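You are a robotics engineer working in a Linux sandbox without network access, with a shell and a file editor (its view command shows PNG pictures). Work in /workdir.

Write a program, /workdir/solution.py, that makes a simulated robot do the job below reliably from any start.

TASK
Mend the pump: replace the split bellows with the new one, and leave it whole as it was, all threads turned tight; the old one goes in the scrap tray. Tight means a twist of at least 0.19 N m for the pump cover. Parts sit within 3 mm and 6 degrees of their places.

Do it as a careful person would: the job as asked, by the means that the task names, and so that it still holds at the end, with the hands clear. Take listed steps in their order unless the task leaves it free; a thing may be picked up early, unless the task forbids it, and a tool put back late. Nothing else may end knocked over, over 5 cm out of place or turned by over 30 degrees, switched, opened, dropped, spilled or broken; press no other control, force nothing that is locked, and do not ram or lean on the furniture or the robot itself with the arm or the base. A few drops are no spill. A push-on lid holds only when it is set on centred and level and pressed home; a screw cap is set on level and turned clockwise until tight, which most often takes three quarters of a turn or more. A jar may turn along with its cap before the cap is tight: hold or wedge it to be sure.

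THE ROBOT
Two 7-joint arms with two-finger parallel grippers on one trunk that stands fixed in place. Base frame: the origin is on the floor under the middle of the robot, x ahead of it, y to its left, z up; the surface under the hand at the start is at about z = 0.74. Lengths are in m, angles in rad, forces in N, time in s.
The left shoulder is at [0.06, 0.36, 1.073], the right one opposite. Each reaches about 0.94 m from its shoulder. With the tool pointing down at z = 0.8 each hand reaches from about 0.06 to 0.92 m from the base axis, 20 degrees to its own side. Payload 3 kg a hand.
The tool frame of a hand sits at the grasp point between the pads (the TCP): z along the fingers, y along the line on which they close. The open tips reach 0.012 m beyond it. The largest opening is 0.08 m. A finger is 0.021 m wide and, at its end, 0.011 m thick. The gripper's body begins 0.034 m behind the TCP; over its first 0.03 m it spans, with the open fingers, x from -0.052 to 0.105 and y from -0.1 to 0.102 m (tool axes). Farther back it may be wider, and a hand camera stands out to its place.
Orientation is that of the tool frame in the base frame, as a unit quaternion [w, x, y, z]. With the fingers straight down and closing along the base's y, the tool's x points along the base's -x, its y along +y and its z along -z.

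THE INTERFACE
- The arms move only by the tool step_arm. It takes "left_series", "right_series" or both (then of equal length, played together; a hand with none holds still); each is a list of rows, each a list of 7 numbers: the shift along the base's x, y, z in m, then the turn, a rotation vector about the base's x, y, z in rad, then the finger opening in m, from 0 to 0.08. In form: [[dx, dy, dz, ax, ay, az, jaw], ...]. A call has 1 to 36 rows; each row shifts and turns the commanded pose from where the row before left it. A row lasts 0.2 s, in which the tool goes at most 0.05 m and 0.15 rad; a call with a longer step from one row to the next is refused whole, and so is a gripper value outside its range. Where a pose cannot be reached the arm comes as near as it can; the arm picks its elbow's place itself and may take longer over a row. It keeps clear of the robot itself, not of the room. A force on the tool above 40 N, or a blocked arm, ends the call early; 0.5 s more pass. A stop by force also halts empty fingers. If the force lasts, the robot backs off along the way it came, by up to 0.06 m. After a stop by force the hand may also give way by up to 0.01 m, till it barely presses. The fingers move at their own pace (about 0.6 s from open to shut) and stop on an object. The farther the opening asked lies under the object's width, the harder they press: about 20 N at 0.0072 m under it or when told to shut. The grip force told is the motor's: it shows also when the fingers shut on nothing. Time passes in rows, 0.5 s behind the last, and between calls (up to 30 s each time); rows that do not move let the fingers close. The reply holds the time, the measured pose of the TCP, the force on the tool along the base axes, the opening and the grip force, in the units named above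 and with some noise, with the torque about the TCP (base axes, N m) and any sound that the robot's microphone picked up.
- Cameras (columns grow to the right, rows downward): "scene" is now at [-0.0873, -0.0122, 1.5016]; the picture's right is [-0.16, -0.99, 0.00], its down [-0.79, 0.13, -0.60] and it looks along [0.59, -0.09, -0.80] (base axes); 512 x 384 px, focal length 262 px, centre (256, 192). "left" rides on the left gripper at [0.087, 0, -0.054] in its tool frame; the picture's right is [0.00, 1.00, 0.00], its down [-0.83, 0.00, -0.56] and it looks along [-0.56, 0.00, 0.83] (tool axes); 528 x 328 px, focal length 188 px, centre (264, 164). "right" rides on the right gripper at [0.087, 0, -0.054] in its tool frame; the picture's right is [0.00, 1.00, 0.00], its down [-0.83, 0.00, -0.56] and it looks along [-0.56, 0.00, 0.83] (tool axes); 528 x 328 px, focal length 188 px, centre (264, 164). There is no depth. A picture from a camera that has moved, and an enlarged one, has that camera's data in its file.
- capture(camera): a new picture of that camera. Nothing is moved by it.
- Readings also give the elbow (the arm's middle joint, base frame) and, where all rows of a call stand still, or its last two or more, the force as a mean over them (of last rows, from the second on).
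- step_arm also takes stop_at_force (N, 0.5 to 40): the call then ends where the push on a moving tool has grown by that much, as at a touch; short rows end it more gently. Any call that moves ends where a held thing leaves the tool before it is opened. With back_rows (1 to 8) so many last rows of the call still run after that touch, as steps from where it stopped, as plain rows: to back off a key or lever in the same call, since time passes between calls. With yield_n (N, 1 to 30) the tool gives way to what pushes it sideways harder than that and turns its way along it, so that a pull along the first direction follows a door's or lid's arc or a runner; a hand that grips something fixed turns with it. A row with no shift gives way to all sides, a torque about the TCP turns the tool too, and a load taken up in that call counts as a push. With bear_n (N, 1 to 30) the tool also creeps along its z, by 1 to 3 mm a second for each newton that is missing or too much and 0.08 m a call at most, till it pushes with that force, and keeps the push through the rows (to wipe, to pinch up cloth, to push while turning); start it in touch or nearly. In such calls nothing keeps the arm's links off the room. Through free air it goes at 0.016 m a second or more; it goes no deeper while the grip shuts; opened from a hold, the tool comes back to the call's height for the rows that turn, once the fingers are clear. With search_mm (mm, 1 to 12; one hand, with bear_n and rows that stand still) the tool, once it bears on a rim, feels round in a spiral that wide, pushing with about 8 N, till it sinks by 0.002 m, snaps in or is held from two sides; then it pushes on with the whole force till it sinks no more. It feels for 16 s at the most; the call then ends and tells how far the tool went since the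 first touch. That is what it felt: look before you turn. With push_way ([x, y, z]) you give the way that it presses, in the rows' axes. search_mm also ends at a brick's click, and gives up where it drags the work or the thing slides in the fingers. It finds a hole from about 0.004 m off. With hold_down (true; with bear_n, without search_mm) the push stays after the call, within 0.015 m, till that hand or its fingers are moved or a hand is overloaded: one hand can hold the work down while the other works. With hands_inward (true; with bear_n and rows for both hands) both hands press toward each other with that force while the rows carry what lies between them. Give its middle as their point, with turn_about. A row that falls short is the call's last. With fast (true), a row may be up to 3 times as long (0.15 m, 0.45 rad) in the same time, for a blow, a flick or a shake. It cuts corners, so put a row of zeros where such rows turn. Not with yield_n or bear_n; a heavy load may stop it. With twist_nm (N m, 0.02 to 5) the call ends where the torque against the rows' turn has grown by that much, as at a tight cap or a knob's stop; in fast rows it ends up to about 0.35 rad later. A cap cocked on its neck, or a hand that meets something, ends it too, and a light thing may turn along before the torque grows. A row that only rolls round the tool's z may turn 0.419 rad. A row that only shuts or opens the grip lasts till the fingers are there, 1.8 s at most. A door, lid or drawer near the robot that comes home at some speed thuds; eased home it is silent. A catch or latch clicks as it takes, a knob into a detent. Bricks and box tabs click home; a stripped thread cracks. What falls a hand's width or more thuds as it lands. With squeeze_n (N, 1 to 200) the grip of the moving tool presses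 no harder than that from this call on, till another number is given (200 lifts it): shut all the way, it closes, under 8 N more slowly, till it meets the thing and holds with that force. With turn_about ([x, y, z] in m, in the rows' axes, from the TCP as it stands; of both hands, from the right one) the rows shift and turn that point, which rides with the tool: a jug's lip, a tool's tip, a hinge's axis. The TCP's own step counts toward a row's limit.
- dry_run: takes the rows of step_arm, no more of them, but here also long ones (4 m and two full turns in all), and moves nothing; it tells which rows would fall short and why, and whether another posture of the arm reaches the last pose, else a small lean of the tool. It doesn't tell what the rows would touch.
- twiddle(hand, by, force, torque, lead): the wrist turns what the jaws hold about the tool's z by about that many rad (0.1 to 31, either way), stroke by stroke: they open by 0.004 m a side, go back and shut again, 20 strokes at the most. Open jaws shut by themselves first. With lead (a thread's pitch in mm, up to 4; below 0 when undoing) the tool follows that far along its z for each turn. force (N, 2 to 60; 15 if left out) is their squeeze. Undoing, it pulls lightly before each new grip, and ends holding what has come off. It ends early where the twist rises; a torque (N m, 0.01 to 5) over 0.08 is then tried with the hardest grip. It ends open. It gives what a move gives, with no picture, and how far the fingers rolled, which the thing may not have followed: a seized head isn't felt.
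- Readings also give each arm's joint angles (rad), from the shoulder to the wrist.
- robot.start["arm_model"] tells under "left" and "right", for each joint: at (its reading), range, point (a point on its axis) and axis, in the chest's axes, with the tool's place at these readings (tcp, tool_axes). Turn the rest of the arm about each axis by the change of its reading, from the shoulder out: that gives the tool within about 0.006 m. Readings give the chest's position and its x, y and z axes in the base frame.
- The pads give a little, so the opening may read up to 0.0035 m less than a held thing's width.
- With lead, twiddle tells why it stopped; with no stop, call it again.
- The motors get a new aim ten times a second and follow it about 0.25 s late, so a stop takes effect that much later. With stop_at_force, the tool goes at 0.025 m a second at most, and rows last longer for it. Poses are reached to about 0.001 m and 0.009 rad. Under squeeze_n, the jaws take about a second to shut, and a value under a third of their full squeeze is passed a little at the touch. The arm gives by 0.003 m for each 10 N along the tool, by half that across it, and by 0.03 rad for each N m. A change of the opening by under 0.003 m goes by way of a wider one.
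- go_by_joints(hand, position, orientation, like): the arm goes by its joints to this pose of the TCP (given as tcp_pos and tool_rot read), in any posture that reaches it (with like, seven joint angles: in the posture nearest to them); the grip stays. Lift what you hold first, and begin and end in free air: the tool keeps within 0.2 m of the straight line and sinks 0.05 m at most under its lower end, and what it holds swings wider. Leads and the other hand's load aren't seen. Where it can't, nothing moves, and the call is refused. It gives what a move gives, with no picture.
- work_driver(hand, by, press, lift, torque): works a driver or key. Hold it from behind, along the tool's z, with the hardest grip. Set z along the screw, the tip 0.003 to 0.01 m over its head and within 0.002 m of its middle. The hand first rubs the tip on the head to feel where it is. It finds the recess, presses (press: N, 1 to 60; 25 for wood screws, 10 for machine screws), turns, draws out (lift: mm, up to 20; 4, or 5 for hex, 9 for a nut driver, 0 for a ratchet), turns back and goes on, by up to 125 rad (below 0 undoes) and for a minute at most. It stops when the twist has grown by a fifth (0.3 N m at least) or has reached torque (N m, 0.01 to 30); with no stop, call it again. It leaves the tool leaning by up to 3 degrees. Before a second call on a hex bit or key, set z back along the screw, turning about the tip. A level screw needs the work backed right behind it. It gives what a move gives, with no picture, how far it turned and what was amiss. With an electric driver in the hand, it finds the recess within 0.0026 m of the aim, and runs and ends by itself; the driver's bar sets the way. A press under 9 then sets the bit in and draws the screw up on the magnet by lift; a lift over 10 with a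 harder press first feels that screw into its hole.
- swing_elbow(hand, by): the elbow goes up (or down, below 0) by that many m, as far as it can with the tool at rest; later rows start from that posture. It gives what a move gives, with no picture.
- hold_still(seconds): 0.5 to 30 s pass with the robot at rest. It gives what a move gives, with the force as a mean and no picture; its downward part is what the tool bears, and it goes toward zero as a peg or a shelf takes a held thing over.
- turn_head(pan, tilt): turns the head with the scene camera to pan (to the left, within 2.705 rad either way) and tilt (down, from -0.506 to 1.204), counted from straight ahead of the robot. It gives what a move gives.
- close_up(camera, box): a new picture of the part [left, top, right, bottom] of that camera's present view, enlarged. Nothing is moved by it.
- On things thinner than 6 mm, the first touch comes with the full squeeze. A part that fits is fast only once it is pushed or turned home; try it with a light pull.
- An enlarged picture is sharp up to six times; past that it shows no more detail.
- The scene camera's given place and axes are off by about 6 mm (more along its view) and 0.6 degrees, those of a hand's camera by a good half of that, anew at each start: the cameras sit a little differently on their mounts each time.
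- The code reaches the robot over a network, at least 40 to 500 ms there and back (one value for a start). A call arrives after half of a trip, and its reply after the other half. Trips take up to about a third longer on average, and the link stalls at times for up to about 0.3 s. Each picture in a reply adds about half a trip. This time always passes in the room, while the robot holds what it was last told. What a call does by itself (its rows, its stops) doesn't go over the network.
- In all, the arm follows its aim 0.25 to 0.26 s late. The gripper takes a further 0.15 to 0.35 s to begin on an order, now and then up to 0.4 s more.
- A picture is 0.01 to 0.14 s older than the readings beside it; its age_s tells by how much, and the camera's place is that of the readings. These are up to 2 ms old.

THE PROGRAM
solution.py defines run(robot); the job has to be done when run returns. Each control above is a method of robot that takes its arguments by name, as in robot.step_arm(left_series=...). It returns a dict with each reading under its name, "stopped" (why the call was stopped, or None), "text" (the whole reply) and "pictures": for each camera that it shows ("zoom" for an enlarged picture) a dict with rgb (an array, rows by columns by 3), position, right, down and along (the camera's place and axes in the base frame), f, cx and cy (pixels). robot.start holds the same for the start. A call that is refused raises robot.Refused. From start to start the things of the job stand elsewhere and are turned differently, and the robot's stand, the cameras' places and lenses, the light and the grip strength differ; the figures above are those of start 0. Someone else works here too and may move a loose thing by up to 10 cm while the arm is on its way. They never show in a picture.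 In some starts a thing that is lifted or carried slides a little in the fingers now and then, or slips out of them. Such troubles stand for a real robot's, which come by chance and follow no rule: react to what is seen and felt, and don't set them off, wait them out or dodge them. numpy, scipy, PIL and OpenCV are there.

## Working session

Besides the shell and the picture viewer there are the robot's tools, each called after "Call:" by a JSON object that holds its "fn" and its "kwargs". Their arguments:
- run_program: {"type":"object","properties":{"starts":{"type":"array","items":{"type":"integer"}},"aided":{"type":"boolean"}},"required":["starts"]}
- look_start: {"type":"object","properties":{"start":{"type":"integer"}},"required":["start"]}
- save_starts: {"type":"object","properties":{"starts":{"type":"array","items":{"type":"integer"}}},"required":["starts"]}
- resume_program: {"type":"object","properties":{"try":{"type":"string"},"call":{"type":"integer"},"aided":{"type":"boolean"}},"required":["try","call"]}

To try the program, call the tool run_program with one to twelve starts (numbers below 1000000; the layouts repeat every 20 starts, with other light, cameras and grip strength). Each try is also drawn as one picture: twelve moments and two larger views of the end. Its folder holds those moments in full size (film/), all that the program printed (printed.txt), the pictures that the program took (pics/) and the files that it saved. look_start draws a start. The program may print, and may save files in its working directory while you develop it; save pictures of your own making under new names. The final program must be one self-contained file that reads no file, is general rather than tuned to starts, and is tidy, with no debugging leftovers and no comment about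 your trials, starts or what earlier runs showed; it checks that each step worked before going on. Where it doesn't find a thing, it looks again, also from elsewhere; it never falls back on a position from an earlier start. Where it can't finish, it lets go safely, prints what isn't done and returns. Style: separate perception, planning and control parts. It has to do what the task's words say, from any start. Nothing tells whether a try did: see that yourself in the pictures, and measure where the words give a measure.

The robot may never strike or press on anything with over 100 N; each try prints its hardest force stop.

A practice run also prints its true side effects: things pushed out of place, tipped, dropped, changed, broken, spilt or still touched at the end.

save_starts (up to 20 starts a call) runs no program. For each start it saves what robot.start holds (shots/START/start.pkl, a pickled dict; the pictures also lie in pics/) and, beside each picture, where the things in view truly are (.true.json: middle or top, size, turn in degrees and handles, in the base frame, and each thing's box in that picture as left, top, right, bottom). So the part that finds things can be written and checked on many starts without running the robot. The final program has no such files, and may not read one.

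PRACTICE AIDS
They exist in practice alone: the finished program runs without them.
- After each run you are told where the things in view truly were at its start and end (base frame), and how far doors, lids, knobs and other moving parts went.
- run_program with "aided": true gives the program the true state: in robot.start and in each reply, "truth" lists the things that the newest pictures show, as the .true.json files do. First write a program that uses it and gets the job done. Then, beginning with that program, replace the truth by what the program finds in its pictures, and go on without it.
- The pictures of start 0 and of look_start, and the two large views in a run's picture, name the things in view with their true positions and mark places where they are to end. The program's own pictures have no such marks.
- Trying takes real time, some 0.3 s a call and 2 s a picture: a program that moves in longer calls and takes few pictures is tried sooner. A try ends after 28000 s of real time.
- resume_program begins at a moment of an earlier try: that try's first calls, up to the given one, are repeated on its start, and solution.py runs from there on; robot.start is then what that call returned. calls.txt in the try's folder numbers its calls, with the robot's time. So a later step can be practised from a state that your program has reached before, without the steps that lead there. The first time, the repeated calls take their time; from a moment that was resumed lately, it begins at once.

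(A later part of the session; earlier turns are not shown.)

```bash
cd /workdir; cat src/a_geometry.py src/b_parts.py
```

```text
"""Mends the pump: takes it apart, scraps the split bellows, builds it up on the new one and screws the cover tight.

The file has five parts: geometry with the models of the things, perception, planning, control, and the job itself.
Lengths are in m and angles in rad, in the base frame, unless something else is said.
"""
import heapq
from collections import namedtuple
from contextlib import suppress
from copy import copy
from functools import lru_cache, partial
from itertools import islice

import cv2
import numpy as np
from scipy.optimize import least_squares
from scipy.spatial.transform import Rotation


class Trouble(Exception):
    """A step did not go as planned, and is to be tried again."""


class OutOfReach(Trouble):
    """An arm fell short of the pose that it was told to take."""


class Stuck(Exception):
    """There is no way on."""


# ======================================================================================================================
# Geometry and models
# ======================================================================================================================

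MM = 0.001
X, Y, UP = np.eye(3)
DOWN = np.diag([-1.0, 1.0, -1.0])  # the tool frame with the fingers straight down, closing along y


def unit(vector):
    return vector / (np.linalg.norm(vector, axis=-1, keepdims=True) + 1e-12)


def rotation(vector):
    return Rotation.from_rotvec(vector).as_matrix()


def rotation_vector(matrix):
    return Rotation.from_matrix(matrix).as_rotvec()


def angle_between(a, b):
    return np.arctan2(np.linalg.norm(np.cross(a, b)), a @ b)


def turning(a, b):
    """The shortest rotation that takes direction a to direction b."""
    axis = np.cross(a, b)
    if np.linalg.norm(axis) < 1e-9:
        axis = np.cross(a, X if abs(a[0]) < 0.9 else Y)
    return rotation(unit(axis) * angle_between(a, b))


def heading(frame):
    """The turn of the tool about the vertical, counted from DOWN."""
    return np.arctan2(-frame[0, 1], frame[1, 1])


def flat_distance(a, b):
    return np.linalg.norm((np.asarray(a) - b)[..., :2], axis=-1)


def at_height(point, z):
    return np.array([point[0], point[1], z])


def grid(*values):
    """All combinations of the given values, as rows."""
    return np.stack(np.meshgrid(*values, indexing='ij'), -1).reshape(-1, len(values))


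def span(half, step):
    """Even steps from -half to half, none longer than step."""
    return np.linspace(-half, half, 2 * int(np.ceil(half / step - 1e-9)) + 1)


def depth(shape, tilt):
    """How far the lowest point of a tilted shape lies under the middle of its foot."""
    return (shape.profile @ np.array([np.sin(tilt), -np.cos(tilt)])).max(axis=0)


class Round:
    """A solid of revolution about z: its profile and its visible rings, as (radius, height) in mm."""
    CELL = 0.25 * MM
    gleam = 0.0  # the width of the bright line by which it shows, if it does not show by its edges
    spins = [0.0]  # the turns about its axis that look different
    fineness = 3.0  # the step in pixels in which it is looked for
    faintest = 0.45  # the least share of its outline that shows from close by

    def __init__(self, profile, rings=()):
        self.profile, self.rings = np.array(profile) * MM, np.array(rings) * MM
        self.radius, self.height = self.profile.max(axis=0)
        cells = np.zeros((int(self.height / self.CELL) + 9, int(self.radius / self.CELL) + 9), np.uint8)
        cv2.fillPoly(cells, [np.round(self.profile / self.CELL + [0, 4]).astype(np.int32)], 1)
        self.solid = cv2.erode(cells, np.ones((3, 3), np.uint8)) > 0
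        rows, columns = np.nonzero(self.solid)
        weight_height, tilts = np.average(rows - 4, weights=columns) * self.CELL, np.radians(np.arange(181))
        energy = depth(self, tilts) + weight_height * np.cos(tilts)
        downhill = np.array([min(i, max(i - 1, 0), min(i + 1, 180), key=energy.__getitem__) for i in range(181)])
        for _ in range(8):
            downhill = downhill[downhill]
        self.rests = tilts[downhill]

    def settled(self, tilt):
        """The tilt at which it comes to rest on a flat bench when it is let go at this one."""
        return self.rests[np.minimum(np.degrees(tilt).astype(int), 180)]

    def distance(self, points):
        corners = np.column_stack([np.hypot(points[:, 0], points[:, 1]), points[:, 2]])[:, None] - self.profile
        sides = np.roll(self.profile, -1, axis=0) - self.profile
        along = np.clip((corners * sides).sum(axis=2) / (sides * sides).sum(axis=1), 0, 1)
        return np.linalg.norm(corners - along[..., None] * sides, axis=2).min(axis=1) * ~Round.contains(self, points)

    def contains(self, points):
        row = np.round(points[..., 2] / self.CELL).astype(int) + 4
        column = np.round(np.hypot(points[..., 0], points[..., 1]) / self.CELL).astype(int)
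        return self.solid[np.clip(row, 0, len(self.solid) - 1), np.minimum(column, self.solid.shape[1] - 1)]

    def edges(self, eye, spacing):
        """Points and tangents along the rings, and along the sides as the eye sees them."""
        points, tangents = [], []
        for r, z in self.rings:
            angle = np.linspace(0, 2 * np.pi, max(20, int(2 * np.pi * r / spacing)), endpoint=False)
            outward = np.column_stack([np.cos(angle), np.sin(angle), 0 * angle])
            points.append(r * outward + z * UP)
            tangents.append(np.cross(UP, outward))
        bearing, distance = np.arctan2(eye[1], eye[0]), np.hypot(eye[0], eye[1])
        for (r0, z0), (r1, z1) in zip(self.profile, self.profile[1:]):
            if z1 - z0 < 5 * MM or r0 != r1 or not 0 < r0 < distance:
                continue
            heights = np.linspace(z0 + MM, z1 - MM, max(2, int(0.6 * (z1 - z0) / spacing)))[:, None]
            for angle in bearing + np.arccos(r0 / distance) * np.array([-1, 1]):
                points.append(r0 * (np.cos(angle) * X + np.sin(angle) * Y) + heights * UP)
                tangents.append(np.tile(UP, (len(heights), 1)))
        return np.vstack(points), np.vstack(tangents)


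class Coil(Round):
    """A right-handed coil of bright wire about z, in mm. From afar it shows by the gleam along its wire."""
    spins, fineness, faintest = np.arange(6) * np.pi / 3, 1.5, 0.37

    def __init__(self, radius, wire, turns, heights, afar):
        outer, height = radius + wire, heights[-1] + wire
        super().__init__([(0, 0), (outer, 0), (outer, height), (0, height)])
        self.core, self.wire, self.turns, self.heights = radius * MM, wire * MM, turns, np.array(heights) * MM
        self.gleam = 0.3 * self.wire if afar else 0.0

    def line(self, turns):
        angle = 2 * np.pi * turns
        return np.stack([self.core * np.cos(angle), self.core * np.sin(angle),
                         np.interp(turns, self.turns, self.heights)], -1)

    def contains(self, points):
        turns = np.arctan2(points[..., 1:2], points[..., 0:1]) / (2 * np.pi) % 1 + np.arange(self.turns[-1])
        up = np.abs(points[..., 2:] - np.interp(turns, self.turns, self.heights)).min(axis=-1)
        return np.hypot(np.hypot(points[..., 0], points[..., 1]) - self.core, up) < 0.9 * self.wire

    def edges(self, eye, spacing):
        turns = np.arange(0, self.turns[-1] - 0.01, min(spacing / (2 * np.pi * self.core), 0.08))
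        points = self.line(turns)
        tangents, sight = unit(self.line(turns + 0.01) - points), unit(eye - points)
        if self.gleam:  # seen from the side, its far half is in the shade
            lit = (unit(points * [1, 1, 0]) * sight).sum(axis=1) > -1.2 * np.abs(sight[:, 2])
            return (points + unit(sight + UP) * self.wire)[lit], tangents[lit]
        aside = unit(np.cross(tangents, sight)) * self.wire
        return np.vstack([points + aside, points - aside]), np.vstack([tangents, tangents])


class Oblong:
    """A rectangle with a border and round corners, in mm: a tray with its wall and floor, a slab or a flat mat."""
    gleam = 0.0

    def __init__(self, length, width, border, corner, spins, height=0, floor=0):
        self.outer = np.array([length, width]) * MM / 2
        self.inner, self.corner, self.spins = self.outer - border * MM, corner * MM, spins
        self.radius, self.height, self.floor = np.linalg.norm(self.outer), height * MM, floor * MM
        self.profile = np.array([[self.radius, 0], [self.radius, self.height]])

    def distance(self, points):
        flat, z = np.abs(points[..., :2]), points[..., 2]
        outside, inside = (flat - self.outer).max(axis=-1), (self.inner - flat).min(axis=-1)
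        return np.maximum.reduce([outside, -z, z - self.height, np.minimum(inside, z - self.floor)])

    def contains(self, points):
        return self.distance(points) < -0.3 * MM

    def edges(self, eye, spacing):
        points, tangents = [], []
        for half, heights in ((self.outer, {0, self.height}), (self.inner, {self.floor, self.height})):
            for z in heights:
                for along, size, across in ((X, half[0], Y * half[1]), (Y, half[1], X * half[0])):
                    steps = span(size - self.corner, 2 * spacing)[:, None] * along + z * UP
                    points += [steps + across, steps - across]
                    tangents.append(np.tile(along, (2 * len(steps), 1)))
        return np.vstack(points), np.vstack(tangents)


class Fingers:
    """The room that the two fingers fill, in the tool frame."""
    radius, height, profile = 0.1, 0.0, np.zeros((1, 2))

    def __init__(self, opening):
        self.opening = opening

    def contains(self, points):
        x, y, z = np.abs(points[..., 0]), np.abs(points[..., 1]) - self.opening / 2, points[..., 2]
        return (x < 11 * MM) & (y > 0) & (y < 14 * MM - 0.3 * z) & (z < 12.5 * MM)


class Body:
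    """A shape at a place: the middle of its foot, and its axes."""

    def __init__(self, shape, foot, frame=np.eye(3)):
        self.shape, self.foot, self.frame = shape, np.array(foot, float), frame
        self.axis = frame[:, 2]
        self.middle, self.top = self.at(shape.height / 2), self.at(shape.height)
        self.tilt = angle_between(self.axis, UP)
        self.lowest = self.foot[2] - depth(shape, self.tilt)
        self.highest = self.foot[2] + depth(shape, np.pi - self.tilt)

    def at(self, height):
        return self.foot + self.axis * height

    def moved(self, shift, turn=(0, 0, 0)):
        """Shifted, and turned about its middle."""
        spin = rotation(turn)
        return Body(self.shape, self.middle + shift + spin @ (self.foot - self.middle), spin @ self.frame)

    def spun(self):
        """The turns about its own axis that look different."""
        return [self.moved(0, self.axis * angle) for angle in self.shape.spins]

    def flipped(self):
        """Turned over about its widest part."""
        radii, heights = self.shape.profile.T
        waist = self.at(heights[radii == radii.max()].mean())
        return self.moved(2 * (waist - self.middle), self.frame[:, 0] * np.pi)

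    def resting(self, z):
        """Raised or lowered until its lowest point is at this height."""
        return self.moved(UP * (z - self.lowest))

    def tilted(self, tilt):
        return self.moved(0, unit(np.cross(UP, self.axis) + 1e-9 * Y) * (tilt - self.tilt))

    def settled(self):
        """As it comes to rest when it is let go on a flat bench."""
        return self.tilted(self.shape.settled(self.tilt)).resting(self.lowest)

    def carried(self, position, frame):
        """In the base frame, if it is given in a frame with this position and these axes."""
        return Body(self.shape, position + frame @ self.foot, frame @ self.frame)

    def relative(self, position, frame):
        return self.carried(-frame.T @ position, frame.T)

    def contains(self, points):
        local = (points - self.foot) @ self.frame
        inside = np.einsum('...i,...i', local, local) < self.shape.radius ** 2 + self.shape.height ** 2
        inside[inside] = self.shape.contains(local[inside])
        return inside

    def distance(self, points):
        return self.shape.distance((points - self.foot) @ self.frame)

    def filling(self):
        """Points spread through the body."""
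        across, along = np.linspace(-1, 1, 14) * self.shape.radius, np.linspace(0.05, 0.95, 10) * self.shape.height
        points = self.foot + grid(across, across, along) @ self.frame.T
        return points[self.contains(points)]


class Hold:
    """Where the pads can take a part, in mm: across its axis at a height, or along its axis, so far out from it."""

    def __init__(self, height, width, out=None, play=10):
        self.width, self.opening, self.along = width * MM, (width + play) * MM, out is not None
        self.contact = np.array([out or 0, 0, height]) * MM
        self.axes = rotation(X * np.pi / 2) if self.along else np.eye(3)


class Part:
    """A part of the pump and how it is handled; lengths are given in mm.

    colour: its red, green and blue in ordinary light
    holds: the usual one, then those for a part that has fallen
    grip: the usual height of the TCP over its foot
    squeeze: the force of the grip, in N
    seat: the height of its foot over the housing's, when it is in place
    entry: how far over its seat it meets the part that guides it
    near: its shape as the hand sees it from close by, if that is another
    """

    def __init__(self, name, shape, colour, holds, grip, squeeze, seat, entry, near=None):
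        self.name, self.shape, self.near = name, shape, near or shape
        self.colour, self.holds, self.squeeze = np.array(colour), holds, squeeze
        self.grip, self.seat, self.entry = grip * MM, seat * MM, entry * MM


CLOSED_PUMP = Round([(0, 0), (60, 0), (60, 61.2), (28.5, 63.5), (28.5, 77.5), (22, 77.5), (22, 78.5), (20, 80.5),
                     (0, 80.5)], [(59.7, 57.7), (59.9, 61.2), (22, 78.5), (20, 80.5)])
HOUSING = Round([(0, 0), (60, 0), (60, 58), (57, 58), (57, 5), (0, 5)], [(60, 58), (56.9, 58)])
BELLOWS = Round([(0, 0), (42, 0), (44, 2), (36, 6.5), (44, 11), (36, 15), (44, 19.5), (36, 24), (44, 28), (42, 30),
                 (16, 30), (16, 44.7), (14.7, 46), (9.4, 46), (8, 44.7), (8, 34), (0, 34)],
                [(44, 2), (44, 11), (44, 19.5), (44, 28), (42, 30), (16, 30), (16, 44.7), (9.4, 46), (8, 44.7)])
FAR_COIL, NEAR_COIL = (Coil(5.9, 1.02, [0, 1, 5, 6], [1, 2.5, 17.5, 19], afar) for afar in (True, False))
TRAY = Oblong(140, 130, 3, 12, np.arange(18) * np.pi / 18, height=30, floor=4)
MAT = Oblong(315, 280, 7, 7, span(0.4, 0.1))
STAND = Oblong(184, 170, 1, 1, [0.0], height=10, floor=10)  # the slab on which the pump stands between pegs
PEG = Round([(0, 0), (9, 0), (9, 36), (0, 36)], [(9, 35)])
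SPOUT = Oblong(36, 32, 1, 1, [0.0], height=38, floor=38)
FIXTURES = [Body(STAND, [-0.008, 0, -STAND.height]), Body(SPOUT, [-0.076, 0, 0])]  # from the housing's foot
FIXTURES += [Body(PEG, [x, side * y, 0]) for x, y in ((0.042, 0.058), (-0.042, 0.058), (-0.08, 0.026))
             for side in (1, -1)]

OLD_BELLOWS, NEW_BELLOWS = (
    Part(name, BELLOWS, colour, [Hold(39, 31, play=22), Hold(39, 31), Hold(15, 29, out=35)],
         grip=45, squeeze=15, seat=5, entry=12)
    for name, colour in (('split bellows', (140, 106, 65)), ('new bellows', (160, 144, 127))))
PLATE = Part('pressure plate',
             Round([(16.7, 0), (44, 0), (46, 3), (23, 3), (23, 14), (16.7, 14)],
                   [(46, 3), (23, 3), (23, 14), (16.7, 14)]),
             (100, 95, 93), [Hold(9, 45.5, play=14), Hold(9, 45.5), Hold(1.5, 3, out=37)],
             grip=17, squeeze=15, seat=35, entry=17)
VALVE = Part('vent valve',
             Round([(0, 0), (6, 0), (7.5, 1.5), (7.5, 8), (12, 8), (12, 11), (4, 11), (4, 28), (3, 29), (0, 29)],
                   [(6.7, 0.7), (12, 8), (12, 11), (4, 11), (4, 28), (3, 29)]),
             (165, 113, 47), [Hold(23, 7.5, play=22), Hold(23, 7.5), Hold(9.5, 23.5), Hold(14.5, 29, out=0)],
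             grip=26, squeeze=12, seat=43, entry=10)
SPRING = Part('valve spring', FAR_COIL,
              (115, 104, 95), [Hold(15, 13.5, play=22), Hold(15, 13.5), Hold(10, 13.5), Hold(10, 20, out=0)],
              grip=16, squeeze=10, seat=54, entry=19, near=NEAR_COIL)
BUTTON = Part('pump button',
              Round([(0, 18), (8, 18), (8, 0), (26, 0), (26, 2.5), (22, 2.5), (22, 22.5), (20, 24.5), (0, 24.5)],
                    [(26, 0), (26, 2.5), (22, 2.5), (22, 22.5), (20, 24.5)]),
              (200, 174, 146), [Hold(15, 43.5, play=22), Hold(15, 43.5), Hold(1.2, 51.5), Hold(12.2, 24.5, out=13)],
              grip=18, squeeze=15, seat=56, entry=19)
COVER = Part('pump cover',
             Round([(23, 9), (53, 8), (53, 0), (55.5, 0), (55.5, 7), (60, 7), (60, 10), (28.5, 13), (28.5, 25.5),
                    (27.5, 26.5), (23, 26.5)], [(59.7, 6.6), (59.9, 10.1), (23.1, 26.5), (28.5, 25.5)]),
             (33, 29, 26), [Hold(21, 57, play=22), Hold(21, 57)], grip=28, squeeze=25, seat=56, entry=17)

STACK = (NEW_BELLOWS, PLATE, VALVE, SPRING, BUTTON, COVER)  # from the bottom up
GUIDES = {PLATE: NEW_BELLOWS, VALVE: NEW_BELLOWS, SPRING: VALVE, BUTTON: SPRING, COVER: BUTTON}  # what each slides on
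PITCH, THREAD = 4 * MM, 5 * MM  # the cover's lead for each turn, and its way from loose to tight
BENCH_HEIGHT = 0.74  # roughly; it is measured on the pump
```

```bash
cd /workdir; cat src/c_vision.py
```

```text
# ======================================================================================================================
# Perception: the things' outlines are laid over the pictures and moved until they lie on the pictures' edges
# ======================================================================================================================

Fit = namedtuple('Fit', 'body support')
SEEN = 0.5  # the least share of an outline that has to lie on edges for the thing to count as seen
SURE, CHANCE = 0.62, 0.3  # the share that leaves no doubt, and one that is reached by chance
SIGHT = np.concatenate([np.arange(0.5, 6, 0.5), np.arange(6, 160, 1.5)])[:, None] * MM
FREE = (X, Y, UP), (X, Y, UP), (8, 6, 4, 3, 2, 2)  # the shifts, turns and reaches of a fit without bounds
CAMERA_PLACE = np.array([0.0866, 0.0, -0.0538])  # of a hand's camera in the tool frame
MOUNT_DOUBT = np.array([0.004] * 3 + [0.007] * 3)


class View:
    """One picture with its camera. The mount is the camera's error: a shift and a turn in its own axes."""

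    def __init__(self, picture, offset, mount):
        self.rgb, self.f = picture['rgb'], picture['f']
        self.centre = np.array([picture['cx'], picture['cy']]) - 0.5
        self.size = np.array(self.rgb.shape[1::-1])
        axes = np.column_stack([picture['right'], picture['down'], picture['along']])
        self.told_place, self.told_axes = picture['position'] - offset, Rotation.from_matrix(axes).as_matrix()
        self.fields, self.foreground, self.heed = {}, [], 1.0
        self.remount(mount)

    def remount(self, mount):
        self.mount = mount
        self.eye, self.axes = self.told_place + self.told_axes @ mount[:3], self.told_axes @ rotation(mount[3:])

    def project(self, points):
        local = (points - self.eye) @ self.axes
        return self.centre + self.f * local[..., :2] / np.maximum(local[..., 2:], MM)

    def pixel_size(self, point):
        return max((point - self.eye) @ self.axes[:, 2], 0.02) / self.f

    def frames(self, points):
        """Which points are within the picture."""
        pixels = self.project(points)
        return np.all((pixels >= 3) & (pixels <= self.size - 4), axis=-1)

    def shows(self, points, others):
        """Which points are within the picture and not behind one of the bodies."""
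        seen = self.frames(points)
        sight = points[:, None] + unit(self.eye - points)[:, None] * SIGHT
        for body in (*others, *self.foreground):
            aside = np.linalg.norm(np.cross(body.foot - self.eye, unit(points - self.eye)), axis=-1)
            near = seen & (aside < np.hypot(body.shape.radius, body.shape.height))
            seen[near] = ~body.contains(sight[near]).any(axis=1)
        return seen

    def edges_at(self, pixels, body, blur):
        """At rows of pixels: the edge's direction with its angle doubled, its energy, and that with the grain added."""
        ridges = body.shape.gleam > 0
        blur = round(max(blur, body.shape.gleam / self.pixel_size(body.middle)) * 4) / 4
        if (ridges, blur) not in self.fields:
            image = cv2.GaussianBlur(np.sqrt(self.rgb.astype(np.float32) + 6), (0, 0), blur)
            cosine, sine, energy = (ridge_tensor if ridges else edge_tensor)(image, np.hypot(blur, 0.8))
            grain = 0.1 if ridges else np.clip(4 * np.percentile(energy[::4, ::4], 30), 0.01, 0.1)
            layers = cosine * self.heed, sine * self.heed, energy, energy + grain
            self.fields[ridges, blur] = np.dstack(layers).astype(np.float32)
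        return cv2.remap(self.fields[ridges, blur], pixels.astype(np.float32), None, cv2.INTER_LINEAR)

    def blind_to(self, bodies):
        """The same view, in which the edges of these bodies count for little."""
        view = copy(self)
        view.fields, view.heed = {}, np.ones(self.rgb.shape[:2])
        for body in bodies:
            for column, row in self.project(outline(self, body, bodies, 2)[0]):
                cv2.circle(view.heed, (round(column), round(row)), 3, 0.3, cv2.FILLED)
        return view


def edge_tensor(image, width):
    gx, gy = (cv2.Scharr(image, cv2.CV_32F, *way, scale=width / 13) for way in ((1, 0), (0, 1)))
    return (gx * gx - gy * gy).mean(2), (2 * gx * gy).mean(2), (gx * gx + gy * gy).mean(2)


def ridge_tensor(image, width):
    xx, xy, yy = (cv2.Sobel(image.mean(2), cv2.CV_32F, *way, scale=-width ** 2 / 2) for way in ((2, 0), (1, 1), (0, 2)))
    spread = np.hypot(xx - yy, 2 * xy) + 1e-6
    energy = np.maximum((xx + yy + spread) / 2, 0) ** 2
    return energy * (xx - yy) / spread, energy * 2 * xy / spread, energy


def outline(view, body, others, spacing=4):
    """Points on the body's edges that nothing hides, and their normals in the picture; none if too little shows."""
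    step = max(spacing * view.pixel_size(body.middle), 0.5 * MM)
    points, tangents = body.shape.edges((view.eye - body.foot) @ body.frame, step)
    points, tangents = body.foot + points @ body.frame.T, tangents @ body.frame.T
    seen = view.shows(points, (body, *others))
    if seen.sum() < max(12, 0.15 * len(seen)) or view.frames(points).mean() < 0.6:
        seen[:] = False
    along = unit(view.project(points + 0.1 * MM * tangents) - view.project(points))
    return points[seen], along[seen][:, ::-1] * [1, -1]


def energy_across(edges, normals):
    """The edges' energy across the normals less their energy along them."""
    nx, ny = normals[..., 0], normals[..., 1]
    return edges[..., 0] * (nx * nx - ny * ny) + edges[..., 1] * 2 * nx * ny


def nearest_edges(view, body, points, normals, reach):
    """For each point: how many pixels along its normal the nearest clear edge lies, and the trust in that edge."""
    steps = np.arange(-reach - 1, reach + 1.01, 0.5)
    edges = view.edges_at(view.project(points)[:, None] + steps[:, None] * normals[:, None], body, 1)
    across = energy_across(edges, normals[:, None])
    strength = np.sqrt(np.maximum(edges[..., 2] + across, 0) / 2)
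    before, here, after = strength[:, :-2], strength[:, 1:-1], strength[:, 2:]
    trust = np.maximum(across / (edges[..., 3] + 1e-6), 0)[:, 1:-1] ** 2 * ((here >= before) & (here > after))
    best = np.argmax(trust * np.sqrt(here) * np.exp(-2 * (steps[1:-1] / reach) ** 2), axis=1)
    before, here, after, trust = (values[np.arange(len(best)), best] for values in (before, here, after, trust))
    peak = np.clip((after - before) / np.maximum(2 * here - before - after, 1e-9), -1, 1)
    return steps[best + 1] + 0.25 * peak, trust


def agreement(view, body, points, normals):
    """For each point of the body's outline: how well it lies on an edge of the picture, from 0 to 1."""
    if not len(points):
        return np.zeros(0)
    offset, trust = nearest_edges(view, body, points, normals, 2)
    return trust * np.exp(-(offset / 1.8) ** 2)


def rated(view, body, others):
    """The body with its support: the share of its visible outline that lies on edges of the picture."""
    marks = agreement(view, body, *outline(view, body, others))
    return Fit(body, float(marks.sum() / max(len(marks), 1)))


def seen_through(view, body, others):
    """What speaks against the body: edges of other things that it would hide, as a share of its own outline."""
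    total = 0.0
    for other in others:
        points, normals = outline(view, other, others)
        hidden = ~view.shows(points, [body])
        total += max(np.sum(agreement(view, other, points[hidden], normals[hidden]) - CHANCE), 0)
    return total / max(len(outline(view, body, others)[0]), 1)


def refine(views, body, others, shifts, turns=(), reaches=(5, 4, 3, 2, 2), mount_too=False):
    """Moves the body along the shifts and about the turns until its edges lie on those of the pictures."""
    moves = np.array([[*way * 5 * MM, 0, 0, 0] for way in shifts] + [[0, 0, 0, *way * 0.1] for way in turns])
    remounts = np.diag(MOUNT_DOUBT)[:6 * mount_too]
    small = 0.01
    for reach in reaches:
        mount, slopes, matches = views[0].mount, [], []
        for view in views:
            points, normals = outline(view, body, others)
            if not len(points):
                continue
            changed = [view.project(points + move[:3] + np.cross(move[3:], points - body.middle))
                       for move in moves * small]
            for change in remounts * small:
                view.remount(mount + change)
                changed.append(view.project(points))
                view.remount(mount)
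            slopes.append(((np.array(changed) - view.project(points)) * normals).sum(axis=2).T / small)
            matches.append(nearest_edges(view, body, points, normals, reach))
        if not slopes:
            break
        slope, (offset, trust) = np.vstack(slopes), np.hstack(matches)
        prior = np.concatenate([np.zeros(len(moves)), -(mount / MOUNT_DOUBT)[:len(remounts)]])
        step = np.zeros(len(prior))
        for _ in range(6):
            weighted = 0.1 * slope.T * trust / (1 + ((offset - slope @ step) / (0.3 * reach)) ** 2)
            step = np.linalg.solve(weighted @ slope + np.eye(len(step)), weighted @ offset + prior)
        body = body.moved(*np.split(step[:len(moves)] @ moves, 2))
        for view in views:
            view.remount(mount + step[len(moves):] @ remounts)
    return body


def likeness(view, body, points, normals, shifts, blur):
    """For each shift of the points: how well they lie on edges that run across their normals, from -1 to 1."""
    local, moves = np.float32((points - view.eye) @ view.axes), np.float32(shifts @ view.axes)
    scores = []
    for batch in np.array_split(moves, len(moves) // 2000 + 1):
        x, y, z = (local[:, i] + batch[:, i, None] for i in range(3))
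        scale = np.float32(view.f) / np.maximum(z, MM)
        pixels = cv2.merge([x * scale + float(view.centre[0]), y * scale + float(view.centre[1])])
        edges = view.edges_at(pixels, body, blur)
        scores.append((energy_across(edges, np.float32(normals)) / (edges[..., 3] + 1e-6)).mean(axis=1))
    return np.concatenate(scores)


def scan(view, poses, half, others, ways=(X, Y), count=4, coarseness=2.0, each=8):
    """The likeliest few places of a body that lies within half a width of one of the poses, along two ways."""
    found = []
    for body in poses:
        points, normals = outline(view, body, others, 3 * coarseness)
        if not len(points):
            continue
        steps = span(half, coarseness * view.pixel_size(body.middle))
        shifts, blur, stride = grid(steps, steps) @ np.array(ways), 0.75 * coarseness, len(points) // 20 + 1
        rough = likeness(view, body, points[::stride], normals[::stride], shifts, blur)
        likely, scores = np.argsort(-rough)[:300 + len(shifts) // 25], np.full(len(shifts), -1, np.float32)
        scores[likely] = likeness(view, body, points, normals, shifts[likely], blur)
        peaks = likely[(scores >= cv2.dilate(scores.reshape(len(steps), -1), np.ones((5, 5))).ravel())[likely]]
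        found += [(scores[i] * len(points) ** 0.25, body, shifts[i]) for i in peaks[np.argsort(-scores[peaks])[:each]]]
    return [body.moved(shift) for _, body, shift in sorted(found, key=lambda entry: -entry[0])[:count]]


def best(*fits):
    return max(fits, key=lambda fit: fit.support, default=Fit(None, 0.0))


def best_fit(view, guesses, others, shifts=(X, Y), turns=(UP,)):
    return best(*(rated(view, refine([view], body, others, shifts, turns), others) for body in guesses))


def tiled(poses, half, tile):
    """Copies of the poses, spread so that scans of one tile each cover an area of this half width."""
    steps = span(half - tile, 2 * tile)
    return [body.moved(shift) for shift in grid(steps, steps, [0]) for body in poses]


def measure(view, poses, half, others):
    """The body near one of the poses: at that pose's height and tilt, unless it clearly fits better free."""
    resting = best_fit(view, scan(view, poses, half, others, count=5, coarseness=poses[0].shape.fineness), others)
    if resting.body is None:
        return resting
    free = rated(view, refine([view], resting.body, others, *FREE), others)
    return free if free.support > resting.support + 0.06 else resting


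def measure_held(view, expected, tool):
    """The body between the fingers, which may have slid along the pads or swung in them."""
    x, y, z = tool.T
    guesses = [expected] + scan(view, [expected], 2 * MM, [], (x, z), 2, 1.5)
    fit = best_fit(view, guesses, [], (x, y, z), ())
    if fit.support < SEEN:
        guesses = scan(view, [expected], 15 * MM, [], (x, z), 8, 2)
        guesses += scan(view, [expected.moved(0, y * swing) for swing in span(0.6, 0.15)], 15 * MM, [], (x, z), 6, 3)
        fit = best(fit, best_fit(view, guesses, [], (x, y, z), (y,)))
    if fit.body is None:
        return fit
    swung = best_fit(view, [fit.body], [], (x, y, z), (y,))
    return swung if swung.support > fit.support + 0.04 else fit


def measure_twice(views, guess, others):
    """The body near the guess as two pictures agree on it: as on a flat floor, unless it clearly fits better aslant."""
    (first, second), fineness = views, guess.shape.fineness

    def placed(pose):
        poses = [body for turn in span(0.3 * np.sin(pose.tilt), 0.15) for body in pose.moved(0, turn * UP).spun()]
        return [body for flat in scan(first, poses, 0.015, others, count=2, coarseness=fineness, each=1)
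                for body in scan(second, [flat], 0.03, others, (unit(flat.middle - first.eye), X), 1, fineness)]

    def agreed(body, *freedom):
        body = refine(views, body, others, *freedom)
        return Fit(body, min(best_fit(view, [body], others).support for view in views))

    level = best(Fit(guess, 0.0), *(agreed(body, (X, Y, UP), (UP, body.axis))
                                    for tilt in np.unique(guess.shape.rests) for body in placed(guess.tilted(tilt))))
    aslant = best(*(agreed(body, *FREE) for body in [level.body] + placed(guess)))
    fit = aslant if aslant.support > level.support + 0.05 else level
    body, support = max(fit, agreed(fit.body.flipped(), *FREE),
                        key=lambda fit: (fit.support - SEEN + 0.05) * len(outline(first, fit.body, others)[0]))
    return Fit(body, support - max(seen_through(view, body, others) for view in views))


def colour_of(view, body, others):
    """The red, green and blue of what the picture shows of the body."""
    points = body.filling()
    columns, rows = np.round(view.project(points[view.shows(points, others)])).astype(int).T
    return np.median(view.rgb[rows, columns], axis=0) if len(rows) else np.zeros(3)


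def colour_gap(first, second):
    """How unlike two colours are: in their tint, and much less in their brightness."""
    first, second = first + 5, second + 5
    tint = np.linalg.norm(first / first.sum() - second / second.sum())
    return np.hypot(tint, 0.08 * np.log(first.sum() / second.sum()))


def overlaps(body, others):
    points = body.filling()
    return np.any([other.contains(points) for other in others], axis=0).mean() > 0.25


def could_be(part, view, body, others):
    """Whether the body has the part's colour and stands clear of the others. The bellows differ only in colour."""
    if overlaps(body, others):
        return False
    colour = colour_of(view, body, others)
    errors = {twin: colour_gap(colour, twin.colour) for twin in (OLD_BELLOWS, *STACK) if twin.shape is part.shape}
    return errors[part] < 0.13 and errors[part] == min(errors.values())


def tumbled(shape, place, tilts):
    """The shape at these tilts toward all sides, with its middle over the place and its lowest point at its height."""
    poses = []
    for tilt in tilts:
        for bearing in np.linspace(0, 2 * np.pi, 1 + int(28 * np.sin(tilt)), endpoint=False):
            body = Body(shape, place, rotation(UP * bearing) @ rotation(Y * tilt))
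            poses.append(body.moved(place - body.middle).resting(place[2]))
    return poses + poses[0].spun()[2::2]


def sightings(part, view, poses, half, others):
    """What looks like the part within half a width of the poses, likeliest first."""
    pixel = view.pixel_size(poses[0].middle)
    coarseness = 1.5 if part is SPRING else np.clip(part.shape.radius / pixel / 12, 2, 5)
    guesses = scan(view.blind_to(others), poses, half, [], count=150, coarseness=coarseness, each=3)
    guesses = list(islice((body for body in guesses if could_be(part, view, body, others)), 24))
    if part is not SPRING:
        nearby = [body.moved(0, body.frame @ way * 0.1) for body in guesses for way in (0 * X, X, -X, Y, -Y)]
        guesses = scan(view, nearby, 5 * coarseness * pixel, others, count=10, each=1)
    fits = [rated(view, refine([view], body, others, *FREE), others) for body in guesses[:10]]
    bodies = [fit.body for fit in sorted(fits, key=lambda fit: -fit.support) if fit.support >= SEEN - 0.05]
    return [body for i, body in enumerate(bodies)
            if all(np.linalg.norm([body.foot - other.foot, body.top - other.top]) > 6 * MM for other in bodies[:i])]


def looks_empty(view, body, others):
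    """Whether the bench shows no strong edges where the body is to stand, as far as the others leave it in view."""
    cell, radius = 1 * MM, body.shape.radius + 8 * MM
    steps = span(radius + 10 * MM, cell)
    points = body.foot + grid(steps, steps, [0])
    seen = view.shows(points, others).reshape(len(steps), -1).astype(np.uint8)
    seen = (cv2.erode(seen, np.ones((21, 21))) > 0) & (flat_distance(points, body.foot) < radius).reshape(seen.shape)
    energy = view.edges_at(view.project(points).reshape(*seen.shape, 2), Body(HOUSING, body.foot), 1.5)[..., 2]
    return np.sum(seen & (energy > 0.8)) * cell ** 2 < 15 * MM ** 2


def calibrate(views, body, others):
    """Fits the mount of one camera and the place of a body to pictures of it from several sides."""
    marks = []
    for view in views:
        guesses = scan(view, [body], 14 * MM, others, count=1, coarseness=2.5)
        marks.append(view.project((guesses or [body])[0].top))

    def misfit(unknowns):
        for view in views:
            view.remount(unknowns[:6])
        errors = [(view.project(body.top + unknowns[6:]) - mark) / 3 for view, mark in zip(views, marks)]
        return np.concatenate([*errors, unknowns[:6] / MOUNT_DOUBT, unknowns[6:] / 0.01])

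    unknowns = least_squares(misfit, np.zeros(9), x_scale=0.003, loss='soft_l1').x
    misfit(unknowns)
    body = refine(views, body.moved(unknowns[6:]), others, (X, Y, UP), (), (10, 8, 6, 4, 3, 2, 2), mount_too=True)
    return Fit(body, min(rated(view, body, others).support for view in views))


class Camera:
    """A camera, with what is known of its errors: an offset in the base frame, and its mount."""

    def __init__(self, robot, name):
        self.robot, self.name = robot, name
        self.offset, self.mount = np.zeros(3), np.zeros(6)
        self.whole = View(robot.start['pictures'][name], self.offset, self.mount)

    def capture(self):
        self.whole = View(self.robot.capture(camera=self.name)['pictures'][self.name], self.offset, self.mount)
        return self.whole

    def close_up(self, point, radius):
        """An enlarged picture of what lies within the radius of the point."""
        whole = self.whole
        half = np.minimum(max(radius / whole.pixel_size(point), 20), whole.size / 2)
        middle = np.clip(whole.project(point), half, whole.size - half)
        box = [int(round(edge)) for edge in (*(middle - half), *(middle + half))]
        return View(self.robot.close_up(camera=self.name, box=box)['pictures']['zoom'], self.offset, self.mount)


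class HandCamera(Camera):
    """A camera that rides on an arm. The pose that comes with its picture is also the newest reading of the arm."""

    def __init__(self, robot, arm):
        super().__init__(robot, arm.side)
        self.arm, self.calibrated = arm, False
        self.offset = self.whole.told_place - arm.position - arm.frame @ CAMERA_PLACE
        self.axes_on_tool = arm.frame.T @ self.whole.told_axes

    def close_up(self, point, radius):
        arm = self.arm
        self.whole.told_place = arm.position + arm.frame @ CAMERA_PLACE
        self.whole.told_axes = arm.frame @ self.axes_on_tool
        self.whole.remount(self.mount)
        view = super().close_up(point, radius)
        arm.frame = view.told_axes @ self.axes_on_tool.T
        arm.position = view.told_place - arm.frame @ CAMERA_PLACE
        view.foreground.append(Body(Fingers(arm.opening), arm.position, arm.frame))
        return view

    def learn(self, views, body, others):
        """Learns its mount from pictures of the body; returns the body at its true place."""
        fit = calibrate(views, body, others)
        if fit.support >= SEEN:
            self.mount, self.calibrated = views[0].mount, True
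        return fit.body
```

```bash
cd /workdir; cat src/d_planning.py src/e_control.py
```

```text
# ======================================================================================================================
# Planning
# ======================================================================================================================

REACH = 0.77  # from the shoulder, with the fingers down
LEAN = 0.93  # the most that the fingers lean from the vertical
ROOM = 6 * MM  # wanted between the hand and other things
SPINS = [rotation(UP * angle) for angle in np.arange(24) * np.pi / 12]
TILE = 0.065  # half the width of what one picture of a search covers

# Where each part is best laid, from the middle of the mat: the flat ones on the side away from the pump.
PARKING = {COVER: (0.07, -0.055), PLATE: (-0.07, -0.07), BUTTON: (0.085, 0.055), VALVE: (0.0, 0.035),
           SPRING: (-0.075, 0.035), OLD_BELLOWS: (0.0, 0.08)}

Load = namedtuple('Load', 'part hold grip')  # a part in the hand, where the pads take it, its pose in the tool frame
Plan = namedtuple('Plan', 'position frame load')


class Bench:
    """What is known of the things on the bench."""

    def __init__(self, pump, mat, tray, new_bellows):
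        self.housing, self.mat, self.tray = Body(HOUSING, pump.foot), mat, tray
        self.fixtures = [body.moved(pump.foot) for body in FIXTURES]
        self.height = pump.foot[2] - STAND.height
        self.parts = {part: self.seat(part) for part in (OLD_BELLOWS, *STACK)}
        self.parts[COVER], self.parts[NEW_BELLOWS] = self.seat(COVER).moved(-THREAD * UP), new_bellows
        self.left_end = max(tray.foot[1], new_bellows.foot[1])  # so far the bench is known to go
        self.homes = {part: mat.foot + mat.frame @ [*place, 0] for part, place in PARKING.items()}
        self.homes[NEW_BELLOWS] = new_bellows.foot

    def seat(self, part):
        return Body(part.shape, self.housing.at(part.seat))

    def bodies(self, *but):
        """All things but the given parts and bodies."""
        parts = [body for part, body in self.parts.items() if part not in but]
        return [body for body in (self.housing, self.tray, *self.fixtures, *parts) if body not in but]

    def in_pump(self, body):
        return flat_distance(body.middle, self.housing.foot) < HOUSING.radius

    def in_tray(self, body):
        local = body.relative(self.tray.foot, self.tray.frame)
        return (np.all(np.abs(local.filling()[:, :2]) < TRAY.outer) and local.lowest < TRAY.floor + 4 * MM
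                and abs(body.settled().tilt - body.tilt) < 0.2)

    def on_thread(self, cover):
        return np.linalg.norm(cover.foot - self.seat(COVER).foot) < THREAD + 4 * MM and cover.tilt < 0.2

    def thread_depth(self):
        return self.seat(COVER).foot[2] - self.parts[COVER].foot[2]

    def is_parked(self, part):
        body = self.parts[part]
        return (body.tilt < 0.1 and flat_distance(body.middle, self.housing.foot) > 0.11
                and flat_distance(body.middle, self.tray.foot) > 0.09 and body.lowest < self.height + 6 * MM)

    def is_seated(self, part):
        body, seat = self.parts[part], self.seat(part)
        play, tilt = (1.5 * MM, 0.02) if part.shape in (BELLOWS, COVER.shape) else (2.5 * MM, 0.06)
        return (flat_distance(body.middle, seat.middle) < play and abs(body.middle[2] - seat.middle[2]) < 2 * MM
                and body.tilt < tilt)

    def highest(self):
        return max(body.highest for body in self.bodies())

    def travel_height(self):
        """For the TCP of an empty hand."""
        return max(self.height + 0.125, self.highest() + 0.03)

    def carry_height(self, load, first, last):
        """For the TCP, so that hand and load clear everything while the tool turns from one frame to the other."""
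        turn = rotation_vector(last @ first.T)
        frames = [rotation(turn * share) @ first for share in np.linspace(0, 1, 5)]
        lowest = min(min(load.grip.carried(0, frame).lowest, (hand_points(load.hold.opening) @ frame[2]).min())
                     for frame in frames)
        return self.highest() + 14 * MM - lowest

    def clearance(self, plan):
        """The least distance between the open hand and the other things, at the pose and backed off from it.

        It is nil where something else stands between the fingers.
        """
        hold = plan.load.hold
        points = hand_points(hold.opening)
        points = plan.position + np.vstack([points, points - standoff(plan.load) * UP]) @ plan.frame.T
        if points[:, 2].min() < self.height + MM:
            return 0.0
        tips = grid(span(0.0105, 0.011), np.arange(hold.width, hold.opening, 4 * MM) / 2, [0.012])
        closing, gaps = plan.position + np.vstack([tips, tips * [1, -1, 1]]) @ plan.frame.T, [ROOM]
        for body in self.bodies(plan.load.part):
            if body.contains(closing).any():
                return 0.0
            near = np.linalg.norm(points - body.middle, axis=1) < body.shape.radius + body.shape.height + ROOM
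            gaps.extend(body.distance(points[near]))
        return min(gaps)

    def free_places(self, part, arms, roomy):
        """Places for the part that all these arms reach, best first: near its home; if roomy, far from all things."""
        steps = span(0.4, 0.01)
        points = at_height(self.housing.foot, self.height) + grid(steps, steps, [0])
        radius = max(part.shape.radius, 0.03)
        inset = MAT.inner - np.abs((points - self.mat.foot) @ self.mat.frame)[:, :2] - radius - 0.015
        between = (points[:, 1] > self.mat.foot[1]) & (points[:, 1] < self.left_end)
        usable = (inset[:, 0] > 0) & ((inset[:, 1] > 0) | between)
        usable |= flat_distance(points, self.homes[NEW_BELLOWS]) < 0.025
        for arm in arms:
            usable &= flat_distance(points, arm.shoulder) < REACH
        points = points[usable]
        gap = np.min([body.distance(points + 2 * MM * UP) for body in self.bodies(part)], axis=0) - radius
        cost = (flat_distance(points, self.homes[part]) + 3 * np.maximum(0.03 + 0.1 * roomy - gap, 0)
                + 3 * np.maximum(0.18 + 0.07 * roomy - flat_distance(points, self.housing.foot), 0)
                + 3 * np.maximum(0.42 * roomy - flat_distance(points, arms[0].shoulder), 0))
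        places = []
        for index in np.argsort(cost):
            if gap[index] > 0.012 and all(flat_distance(points[index], place) > 0.04 for place in places):
                places.append(points[index])
        return places

    def search_areas(self, part):
        """Where to look for a lost part, nearest first: places, with the heights and tilts that it may have there."""
        centre, lost = at_height(self.housing.foot, self.height), self.parts[part].middle
        tilts, rests = span(np.pi / 2, 0.22) + np.pi / 2, np.unique(part.shape.rests)
        if part is SPRING:
            tilts, rests = tilts[tilts < 1.6], rests[rests < 1.6]
        tiles = centre + grid([-1, 0, 1], np.arange(-3, 4), [0]) * 2 * TILE
        tiles = tiles[tiles[:, 1] > self.mat.foot[1] - MAT.radius]  # what lies beyond the mat is not part of the job
        areas = [(centre, self.housing.foot[2] + np.array([0.006, 0.028, 0.048]), tilts)]
        areas += [(tile, [self.height], rests) for tile in tiles]
        areas += [(tile, [self.height + 5 * MM], tilts) for tile in tiles]
        return sorted(areas, key=lambda area: flat_distance(area[0], lost) + 0.2 * (area[2] is tilts) / len(area[1]))


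def finger_points(inner, outer, edges_only=False):
    """Points in the room that the two fingers take as their faces go from one opening to another, in the tool frame."""
    half = np.array([0.0105, (outer - inner) / 4 + 0.0055, 0.023])
    points = grid(*(span(size, 3 * MM) for size in half))
    borders = np.isclose(np.abs(points), half)
    points += [0, inner / 2 + half[1], -0.011]
    points[:, 1] += 0.3 * (0.012 - points[:, 2]) * (points[:, 1] == points[:, 1].max())
    points = points[borders.sum(axis=1) >= 2 * edges_only]
    return np.vstack([points, points * [1, -1, 1]])


@lru_cache(None)
def hand_points(opening):
    """Points on the fingers, the gripper's body and the camera, in the tool frame."""
    across = span(0.102, 0.015)
    box_and_camera = [(-0.052, -0.044), (-0.052, -0.065), (0.055, -0.05), (0.078, -0.036), (0.096, -0.047),
                      (0.106, -0.062)]
    return np.vstack([finger_points(opening, opening, True), grid(span(0.032, 0.016), across, [-0.034]),
                      grid([-0.032, 0.032], across, [-0.05, -0.07, -0.1]),
                      *(grid([x], span(0.03, 0.015), [z]) for x, z in box_and_camera)])


def standoff(load):
    """How far the hand has to back off until its fingers are clear of the part."""
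    return 0.022 - load.grip.lowest


def is_usual(load):
    return load.hold is load.part.holds[0] and load.grip.tilt > np.pi - 0.45


def squared(load, grip):
    """The load with a grip that has been seen, as the pads square and centre it between them."""
    axis = load.grip.axis if load.hold.along else unit(grip.axis * [1, 0, 1])
    grip = grip.moved(0, rotation_vector(turning(grip.axis, axis)))
    return load._replace(grip=grip.moved(-Y * grip.at(load.hold.contact[2])[1]))


def ways_down(load):
    """Which ways in the tool frame can point up as the load is put on a flat bench, each with its cost.

    It is best if the part stands at once; else if it drops to its foot; else if it comes to rest nearer to that.
    """
    shape, grip = load.part.shape, load.grip
    leans = span(LEAN, 0.07)[:, None]
    ups = np.vstack([grip.axis, *(np.sin(leans) * way - np.cos(leans) * UP for way in (X, Y))])
    tilts = np.arccos(np.clip(ups @ grip.axis, -1, 1))
    clear = (hand_points(load.hold.opening) @ ups.T).min(axis=0) > ups @ grip.foot - depth(shape, tilts) + 1.5 * MM
    rests = shape.settled(tilts + 0.15)
    costs = 3 * rests + 2 * np.abs(tilts - rests) + 0.2 * np.arccos(np.minimum(-ups[:, 2], 1))
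    usable = np.flatnonzero(clear & (-ups[:, 2] > np.cos(LEAN) - 1e-6))
    return [(costs[i], ups[i]) for i in usable[np.argsort(costs[usable])]]


@lru_cache(None)
def loads_for(part):
    """The ways to hold the part, each with its cost: the usual ones, and others for a part that has fallen."""
    loads = []
    for lean in (0.0, 0.35, -0.35):
        frame = rotation(Y * lean) @ DOWN
        grip = Body(part.shape, -frame[:, 2] * (part.grip + 0.01 * abs(lean)), frame)
        loads.append((abs(lean), Load(part, part.holds[0], grip)))
    for hold in part.holds[1:]:
        swept = np.vstack([finger_points(hold.width + 5 * MM, hold.opening), hand_points(hold.opening)])
        for spin, lean, x, z in grid([0, np.pi], np.arange(19) * np.pi / 18, [-7.5, 0, 7.5], [1, 5, 9]):
            frame = rotation(UP * spin) @ rotation(Y * lean) @ hold.axes
            load = Load(part, hold, Body(part.shape, np.array([x, 0, z]) * MM - frame @ hold.contact, frame))
            ways = ways_down(load) if load.grip.distance(swept).min() > 1.2 * MM else []
            if ways:
                righting = ways[0][0] * (0.1 if part is OLD_BELLOWS else 1)
                loads.append((1 + righting + 0.03 * (abs(x) + z), load))
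    return loads


def ranked(bench, options, yaw_range):
    """Of plans with their costs, those in which the hand touches nothing, best first."""
    queue = [(cost + 0.1 * abs(heading(plan.frame)) + 0.3 * (1 + plan.frame[2, 2]), False, index, plan)
             for index, (cost, plan) in enumerate(options)
             if yaw_range[0] < heading(plan.frame) < yaw_range[1] and -plan.frame[2, 2] > np.cos(LEAN) - 1e-6]
    heapq.heapify(queue)
    while queue:
        cost, checked, index, plan = heapq.heappop(queue)
        if checked:
            yield plan
        elif (room := bench.clearance(plan)) > MM:
            heapq.heappush(queue, (cost + 100 * (ROOM - room), True, index, plan))


def pick_options(part, body):
    for end in [body, body.flipped()] if part is SPRING else [body]:
        level = unit(np.cross(UP, end.axis)) if np.sin(end.tilt) > 0.15 else turning(UP, end.axis) @ Y
        axes = np.column_stack([np.cross(level, end.axis), level, end.axis])
        for cost, load in loads_for(part):
            for spin in SPINS:
                frame = axes @ spin @ load.grip.frame.T
                yield cost, Plan(end.foot - frame @ load.grip.foot, frame, load)


def put_options(load, place, upright):
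    """A part that cannot be stood up is laid crosswise, as the hand can then lean either way to take it again."""
    for cost, up in [(0.0, load.grip.axis)] if upright else ways_down(load):
        level = turning(DOWN @ up, UP) @ DOWN
        for frame in (spin @ level for spin in SPINS):
            body = load.grip.carried(0, frame)
            lengthwise = abs(body.axis[0]) * (body.shape.settled(body.tilt) > 0)
            yield cost + 0.5 * lengthwise, Plan(place - at_height(body.foot, body.lowest), frame, load)


# ======================================================================================================================
# Control
# ======================================================================================================================

HEAVY = 1.4  # N; more than any one part weighs, less than the pump


class Arm:
    """One arm with its gripper: its readings, and the pose that it was last told to take."""

    def __init__(self, robot, side):
        self.robot, self.side = robot, side
        model = robot.start['arm_model'][side]
        self.shoulder, self.wrist_range = np.add(robot.start['chest position'], model['point'][0]), model['range'][6]
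        self.rest = np.array([0.42, 0.49 * np.sign(self.shoulder[1]), 1.05])
        self.read(robot.start)
        self.aim, self.aim_frame, self.jaw = self.position, self.frame, 0.08
        self.rest_joints, self.misses = None, []

    def read(self, reply):
        self.position = np.array(reply[f'{self.side}_tcp_pos'])
        self.frame = Rotation.from_quat(np.roll(reply[f'{self.side}_tool_rot'], -1)).as_matrix()
        self.opening, self.joints = reply[f'{self.side}_opening'], reply[f'{self.side}_joint angles']

    def reaches(self, *points):
        other_hand = self.rest * [1, -1, 1]
        return all(flat_distance(point, self.shoulder) < REACH and flat_distance(point, other_hand) > 0.26
                   for point in points)

    def yaw_range(self):
        """The turns about the vertical, counted from DOWN, that the wrist allows hereabouts."""
        straight = self.joints[6] + heading(self.frame)
        return max(straight - self.wrist_range[1] + 0.2, -3.05), min(straight - self.wrist_range[0] - 0.2, 3.05)

    def first_yaw(self, stroke):
        """Where a turn of the wrist by this much can begin."""
        lowest, highest = self.yaw_range()
        return float(np.clip(0.0, lowest, highest - stroke))

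    def rows(self, shift, turn, step, turn_step):
        count = max(1, int(np.ceil(max(np.linalg.norm(shift) / step, np.linalg.norm(turn) / turn_step))))
        return [[float(value) for value in (*shift / count, *turn / count, self.jaw)]] * count

    def play(self, shift=0 * UP, turn=0 * UP, step=0.04, turn_step=0.13, pause=0, **options):
        """Shifts and turns the tool in even rows; returns why it was stopped, if it was."""
        rows = self.rows(shift, turn, step, turn_step) + [[0.0] * 6 + [self.jaw]] * pause
        for first in range(0, len(rows), 36):
            reply = self.robot.step_arm(**{f'{self.side}_series': rows[first:first + 36]}, **options)
            self.read(reply)
            if reply['stopped']:
                break
        if 'out of reach' in reply['text']:
            self.misses.append((self.position, self.frame))
        if reply['stopped'] and "on the row's line" in reply['text']:
            self.aim = self.aim + unit(shift) * ((self.position - self.aim) @ unit(shift))
        elif reply['stopped'] or 'out of reach' in reply['text']:
            self.aim, self.aim_frame = self.position, self.frame
        else:
            self.aim, self.aim_frame = self.aim + shift, rotation(turn) @ self.aim_frame
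        return reply['stopped']

    def move(self, position, frame=None, step=0.04):
        """A move through free air."""
        turn = 0 * UP if frame is None else rotation_vector(frame @ self.aim_frame.T)
        if np.linalg.norm(position - self.aim) < 0.2 * MM and np.linalg.norm(turn) < 0.002:
            return
        stopped = self.play(position - self.aim, turn, step, pause=1)
        if stopped:
            raise Trouble(f'the {self.side} arm was stopped: {stopped}')
        if np.linalg.norm(position - self.position) > 0.012:
            raise OutOfReach(f'the {self.side} arm does not reach {np.round(position, 3)}')

    def misses_at(self, position, frame):
        """How often something has gone wrong at about this pose."""
        return sum(flat_distance(position, where) < 0.1 and np.linalg.norm(rotation_vector(frame @ how.T)) < 0.4
                   for where, how in self.misses)

    def can_take(self, position, frame):
        """Whether the arm can come down to this pose, and has some lean to spare there."""
        above = at_height(position, self.aim[2])
        rows = self.rows(above - self.aim, rotation_vector(frame @ self.aim_frame.T), 0.05, 0.2)
        rows += self.rows(position - above, 0 * UP, 0.05, 1) + self.rows(0 * UP, 0.25 * np.cross(frame[:, 2], UP), 1, 1)
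        return 'every row is in reach' in self.robot.dry_run(**{f'{self.side}_series': rows[:36]})['text']

    def settle(self, position, tolerance=0.5 * MM):
        """Takes out what the last move has left between the measured position and this one."""
        for _ in range(5):
            error = position - self.position
            if np.abs(error * [1, 1, 0.5]).max() < tolerance:
                break
            self.move(self.aim + 0.7 * error)

    def rise(self, z, step=0.04):
        """Goes straight up to this height; where the arm cannot, it goes on aslant, toward the middle of its reach."""
        try:
            self.move(at_height(self.aim, max(z, self.aim[2])), step=step)
        except OutOfReach:
            way = (self.aim - self.shoulder) * [1, 1, 0]
            self.move(at_height(self.aim + 0.05 * np.sign(0.55 - np.linalg.norm(way)) * unit(way), z), step=step)

    def travel(self, position, frame, height):
        """Goes to a pose; unless it is nearly there, by way of this height at least."""
        if flat_distance(position, self.aim) > 0.02 or np.linalg.norm(rotation_vector(frame @ self.aim_frame.T)) > 0.2:
            self.rise(height)
            self.move(at_height(position, max(position[2], height)), frame)
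        self.move(position, frame)

    def back_off(self, distance):
        with suppress(OutOfReach):
            self.move(self.aim - self.aim_frame[:, 2] * distance, step=0.012)

    def go_home(self):
        """Goes out of the way, into the posture that it had there the first time."""
        self.travel(self.rest, DOWN, BENCH_HEIGHT + 0.2)
        if self.rest_joints is None:
            self.rest_joints = self.joints
        elif np.abs(np.subtract(self.joints, self.rest_joints)).max() > 0.4:
            with suppress(self.robot.Refused):
                self.read(self.robot.go_by_joints(hand=self.side, position=self.rest.tolist(), orientation=[0, 0, 1, 0],
                                                  like=list(self.rest_joints)))

    def feel(self, shift, force, step):
        """Shifts the tool until it touches something; returns whether it did."""
        stopped = self.play(shift, step=step, stop_at_force=force)
        if stopped and 'left the' in stopped:
            raise Trouble(stopped)
        return bool(stopped)

    def comes_free(self):
        """Tries what it holds with a light pull, and sets it back if more than one part's weight hangs on."""
        stopped = self.play(8 * MM * UP, step=0.004)
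        if -self.robot.hold_still(seconds=1.5)[f'{self.side}_mean force'][2] > HEAVY:
            self.move(self.aim - 8 * MM * UP, step=0.002)
            return False
        return not stopped

    def roll(self, angle):
        stopped = self.play(turn=UP * angle, turn_step=0.4) if abs(angle) > 0.01 else None
        if stopped:
            raise Trouble(f'the {self.side} wrist was stopped: {stopped}')

    def close(self, force):
        self.jaw = 0.0
        self.play(squeeze_n=force)

    def open(self, width):
        self.jaw = width
        self.play()
```

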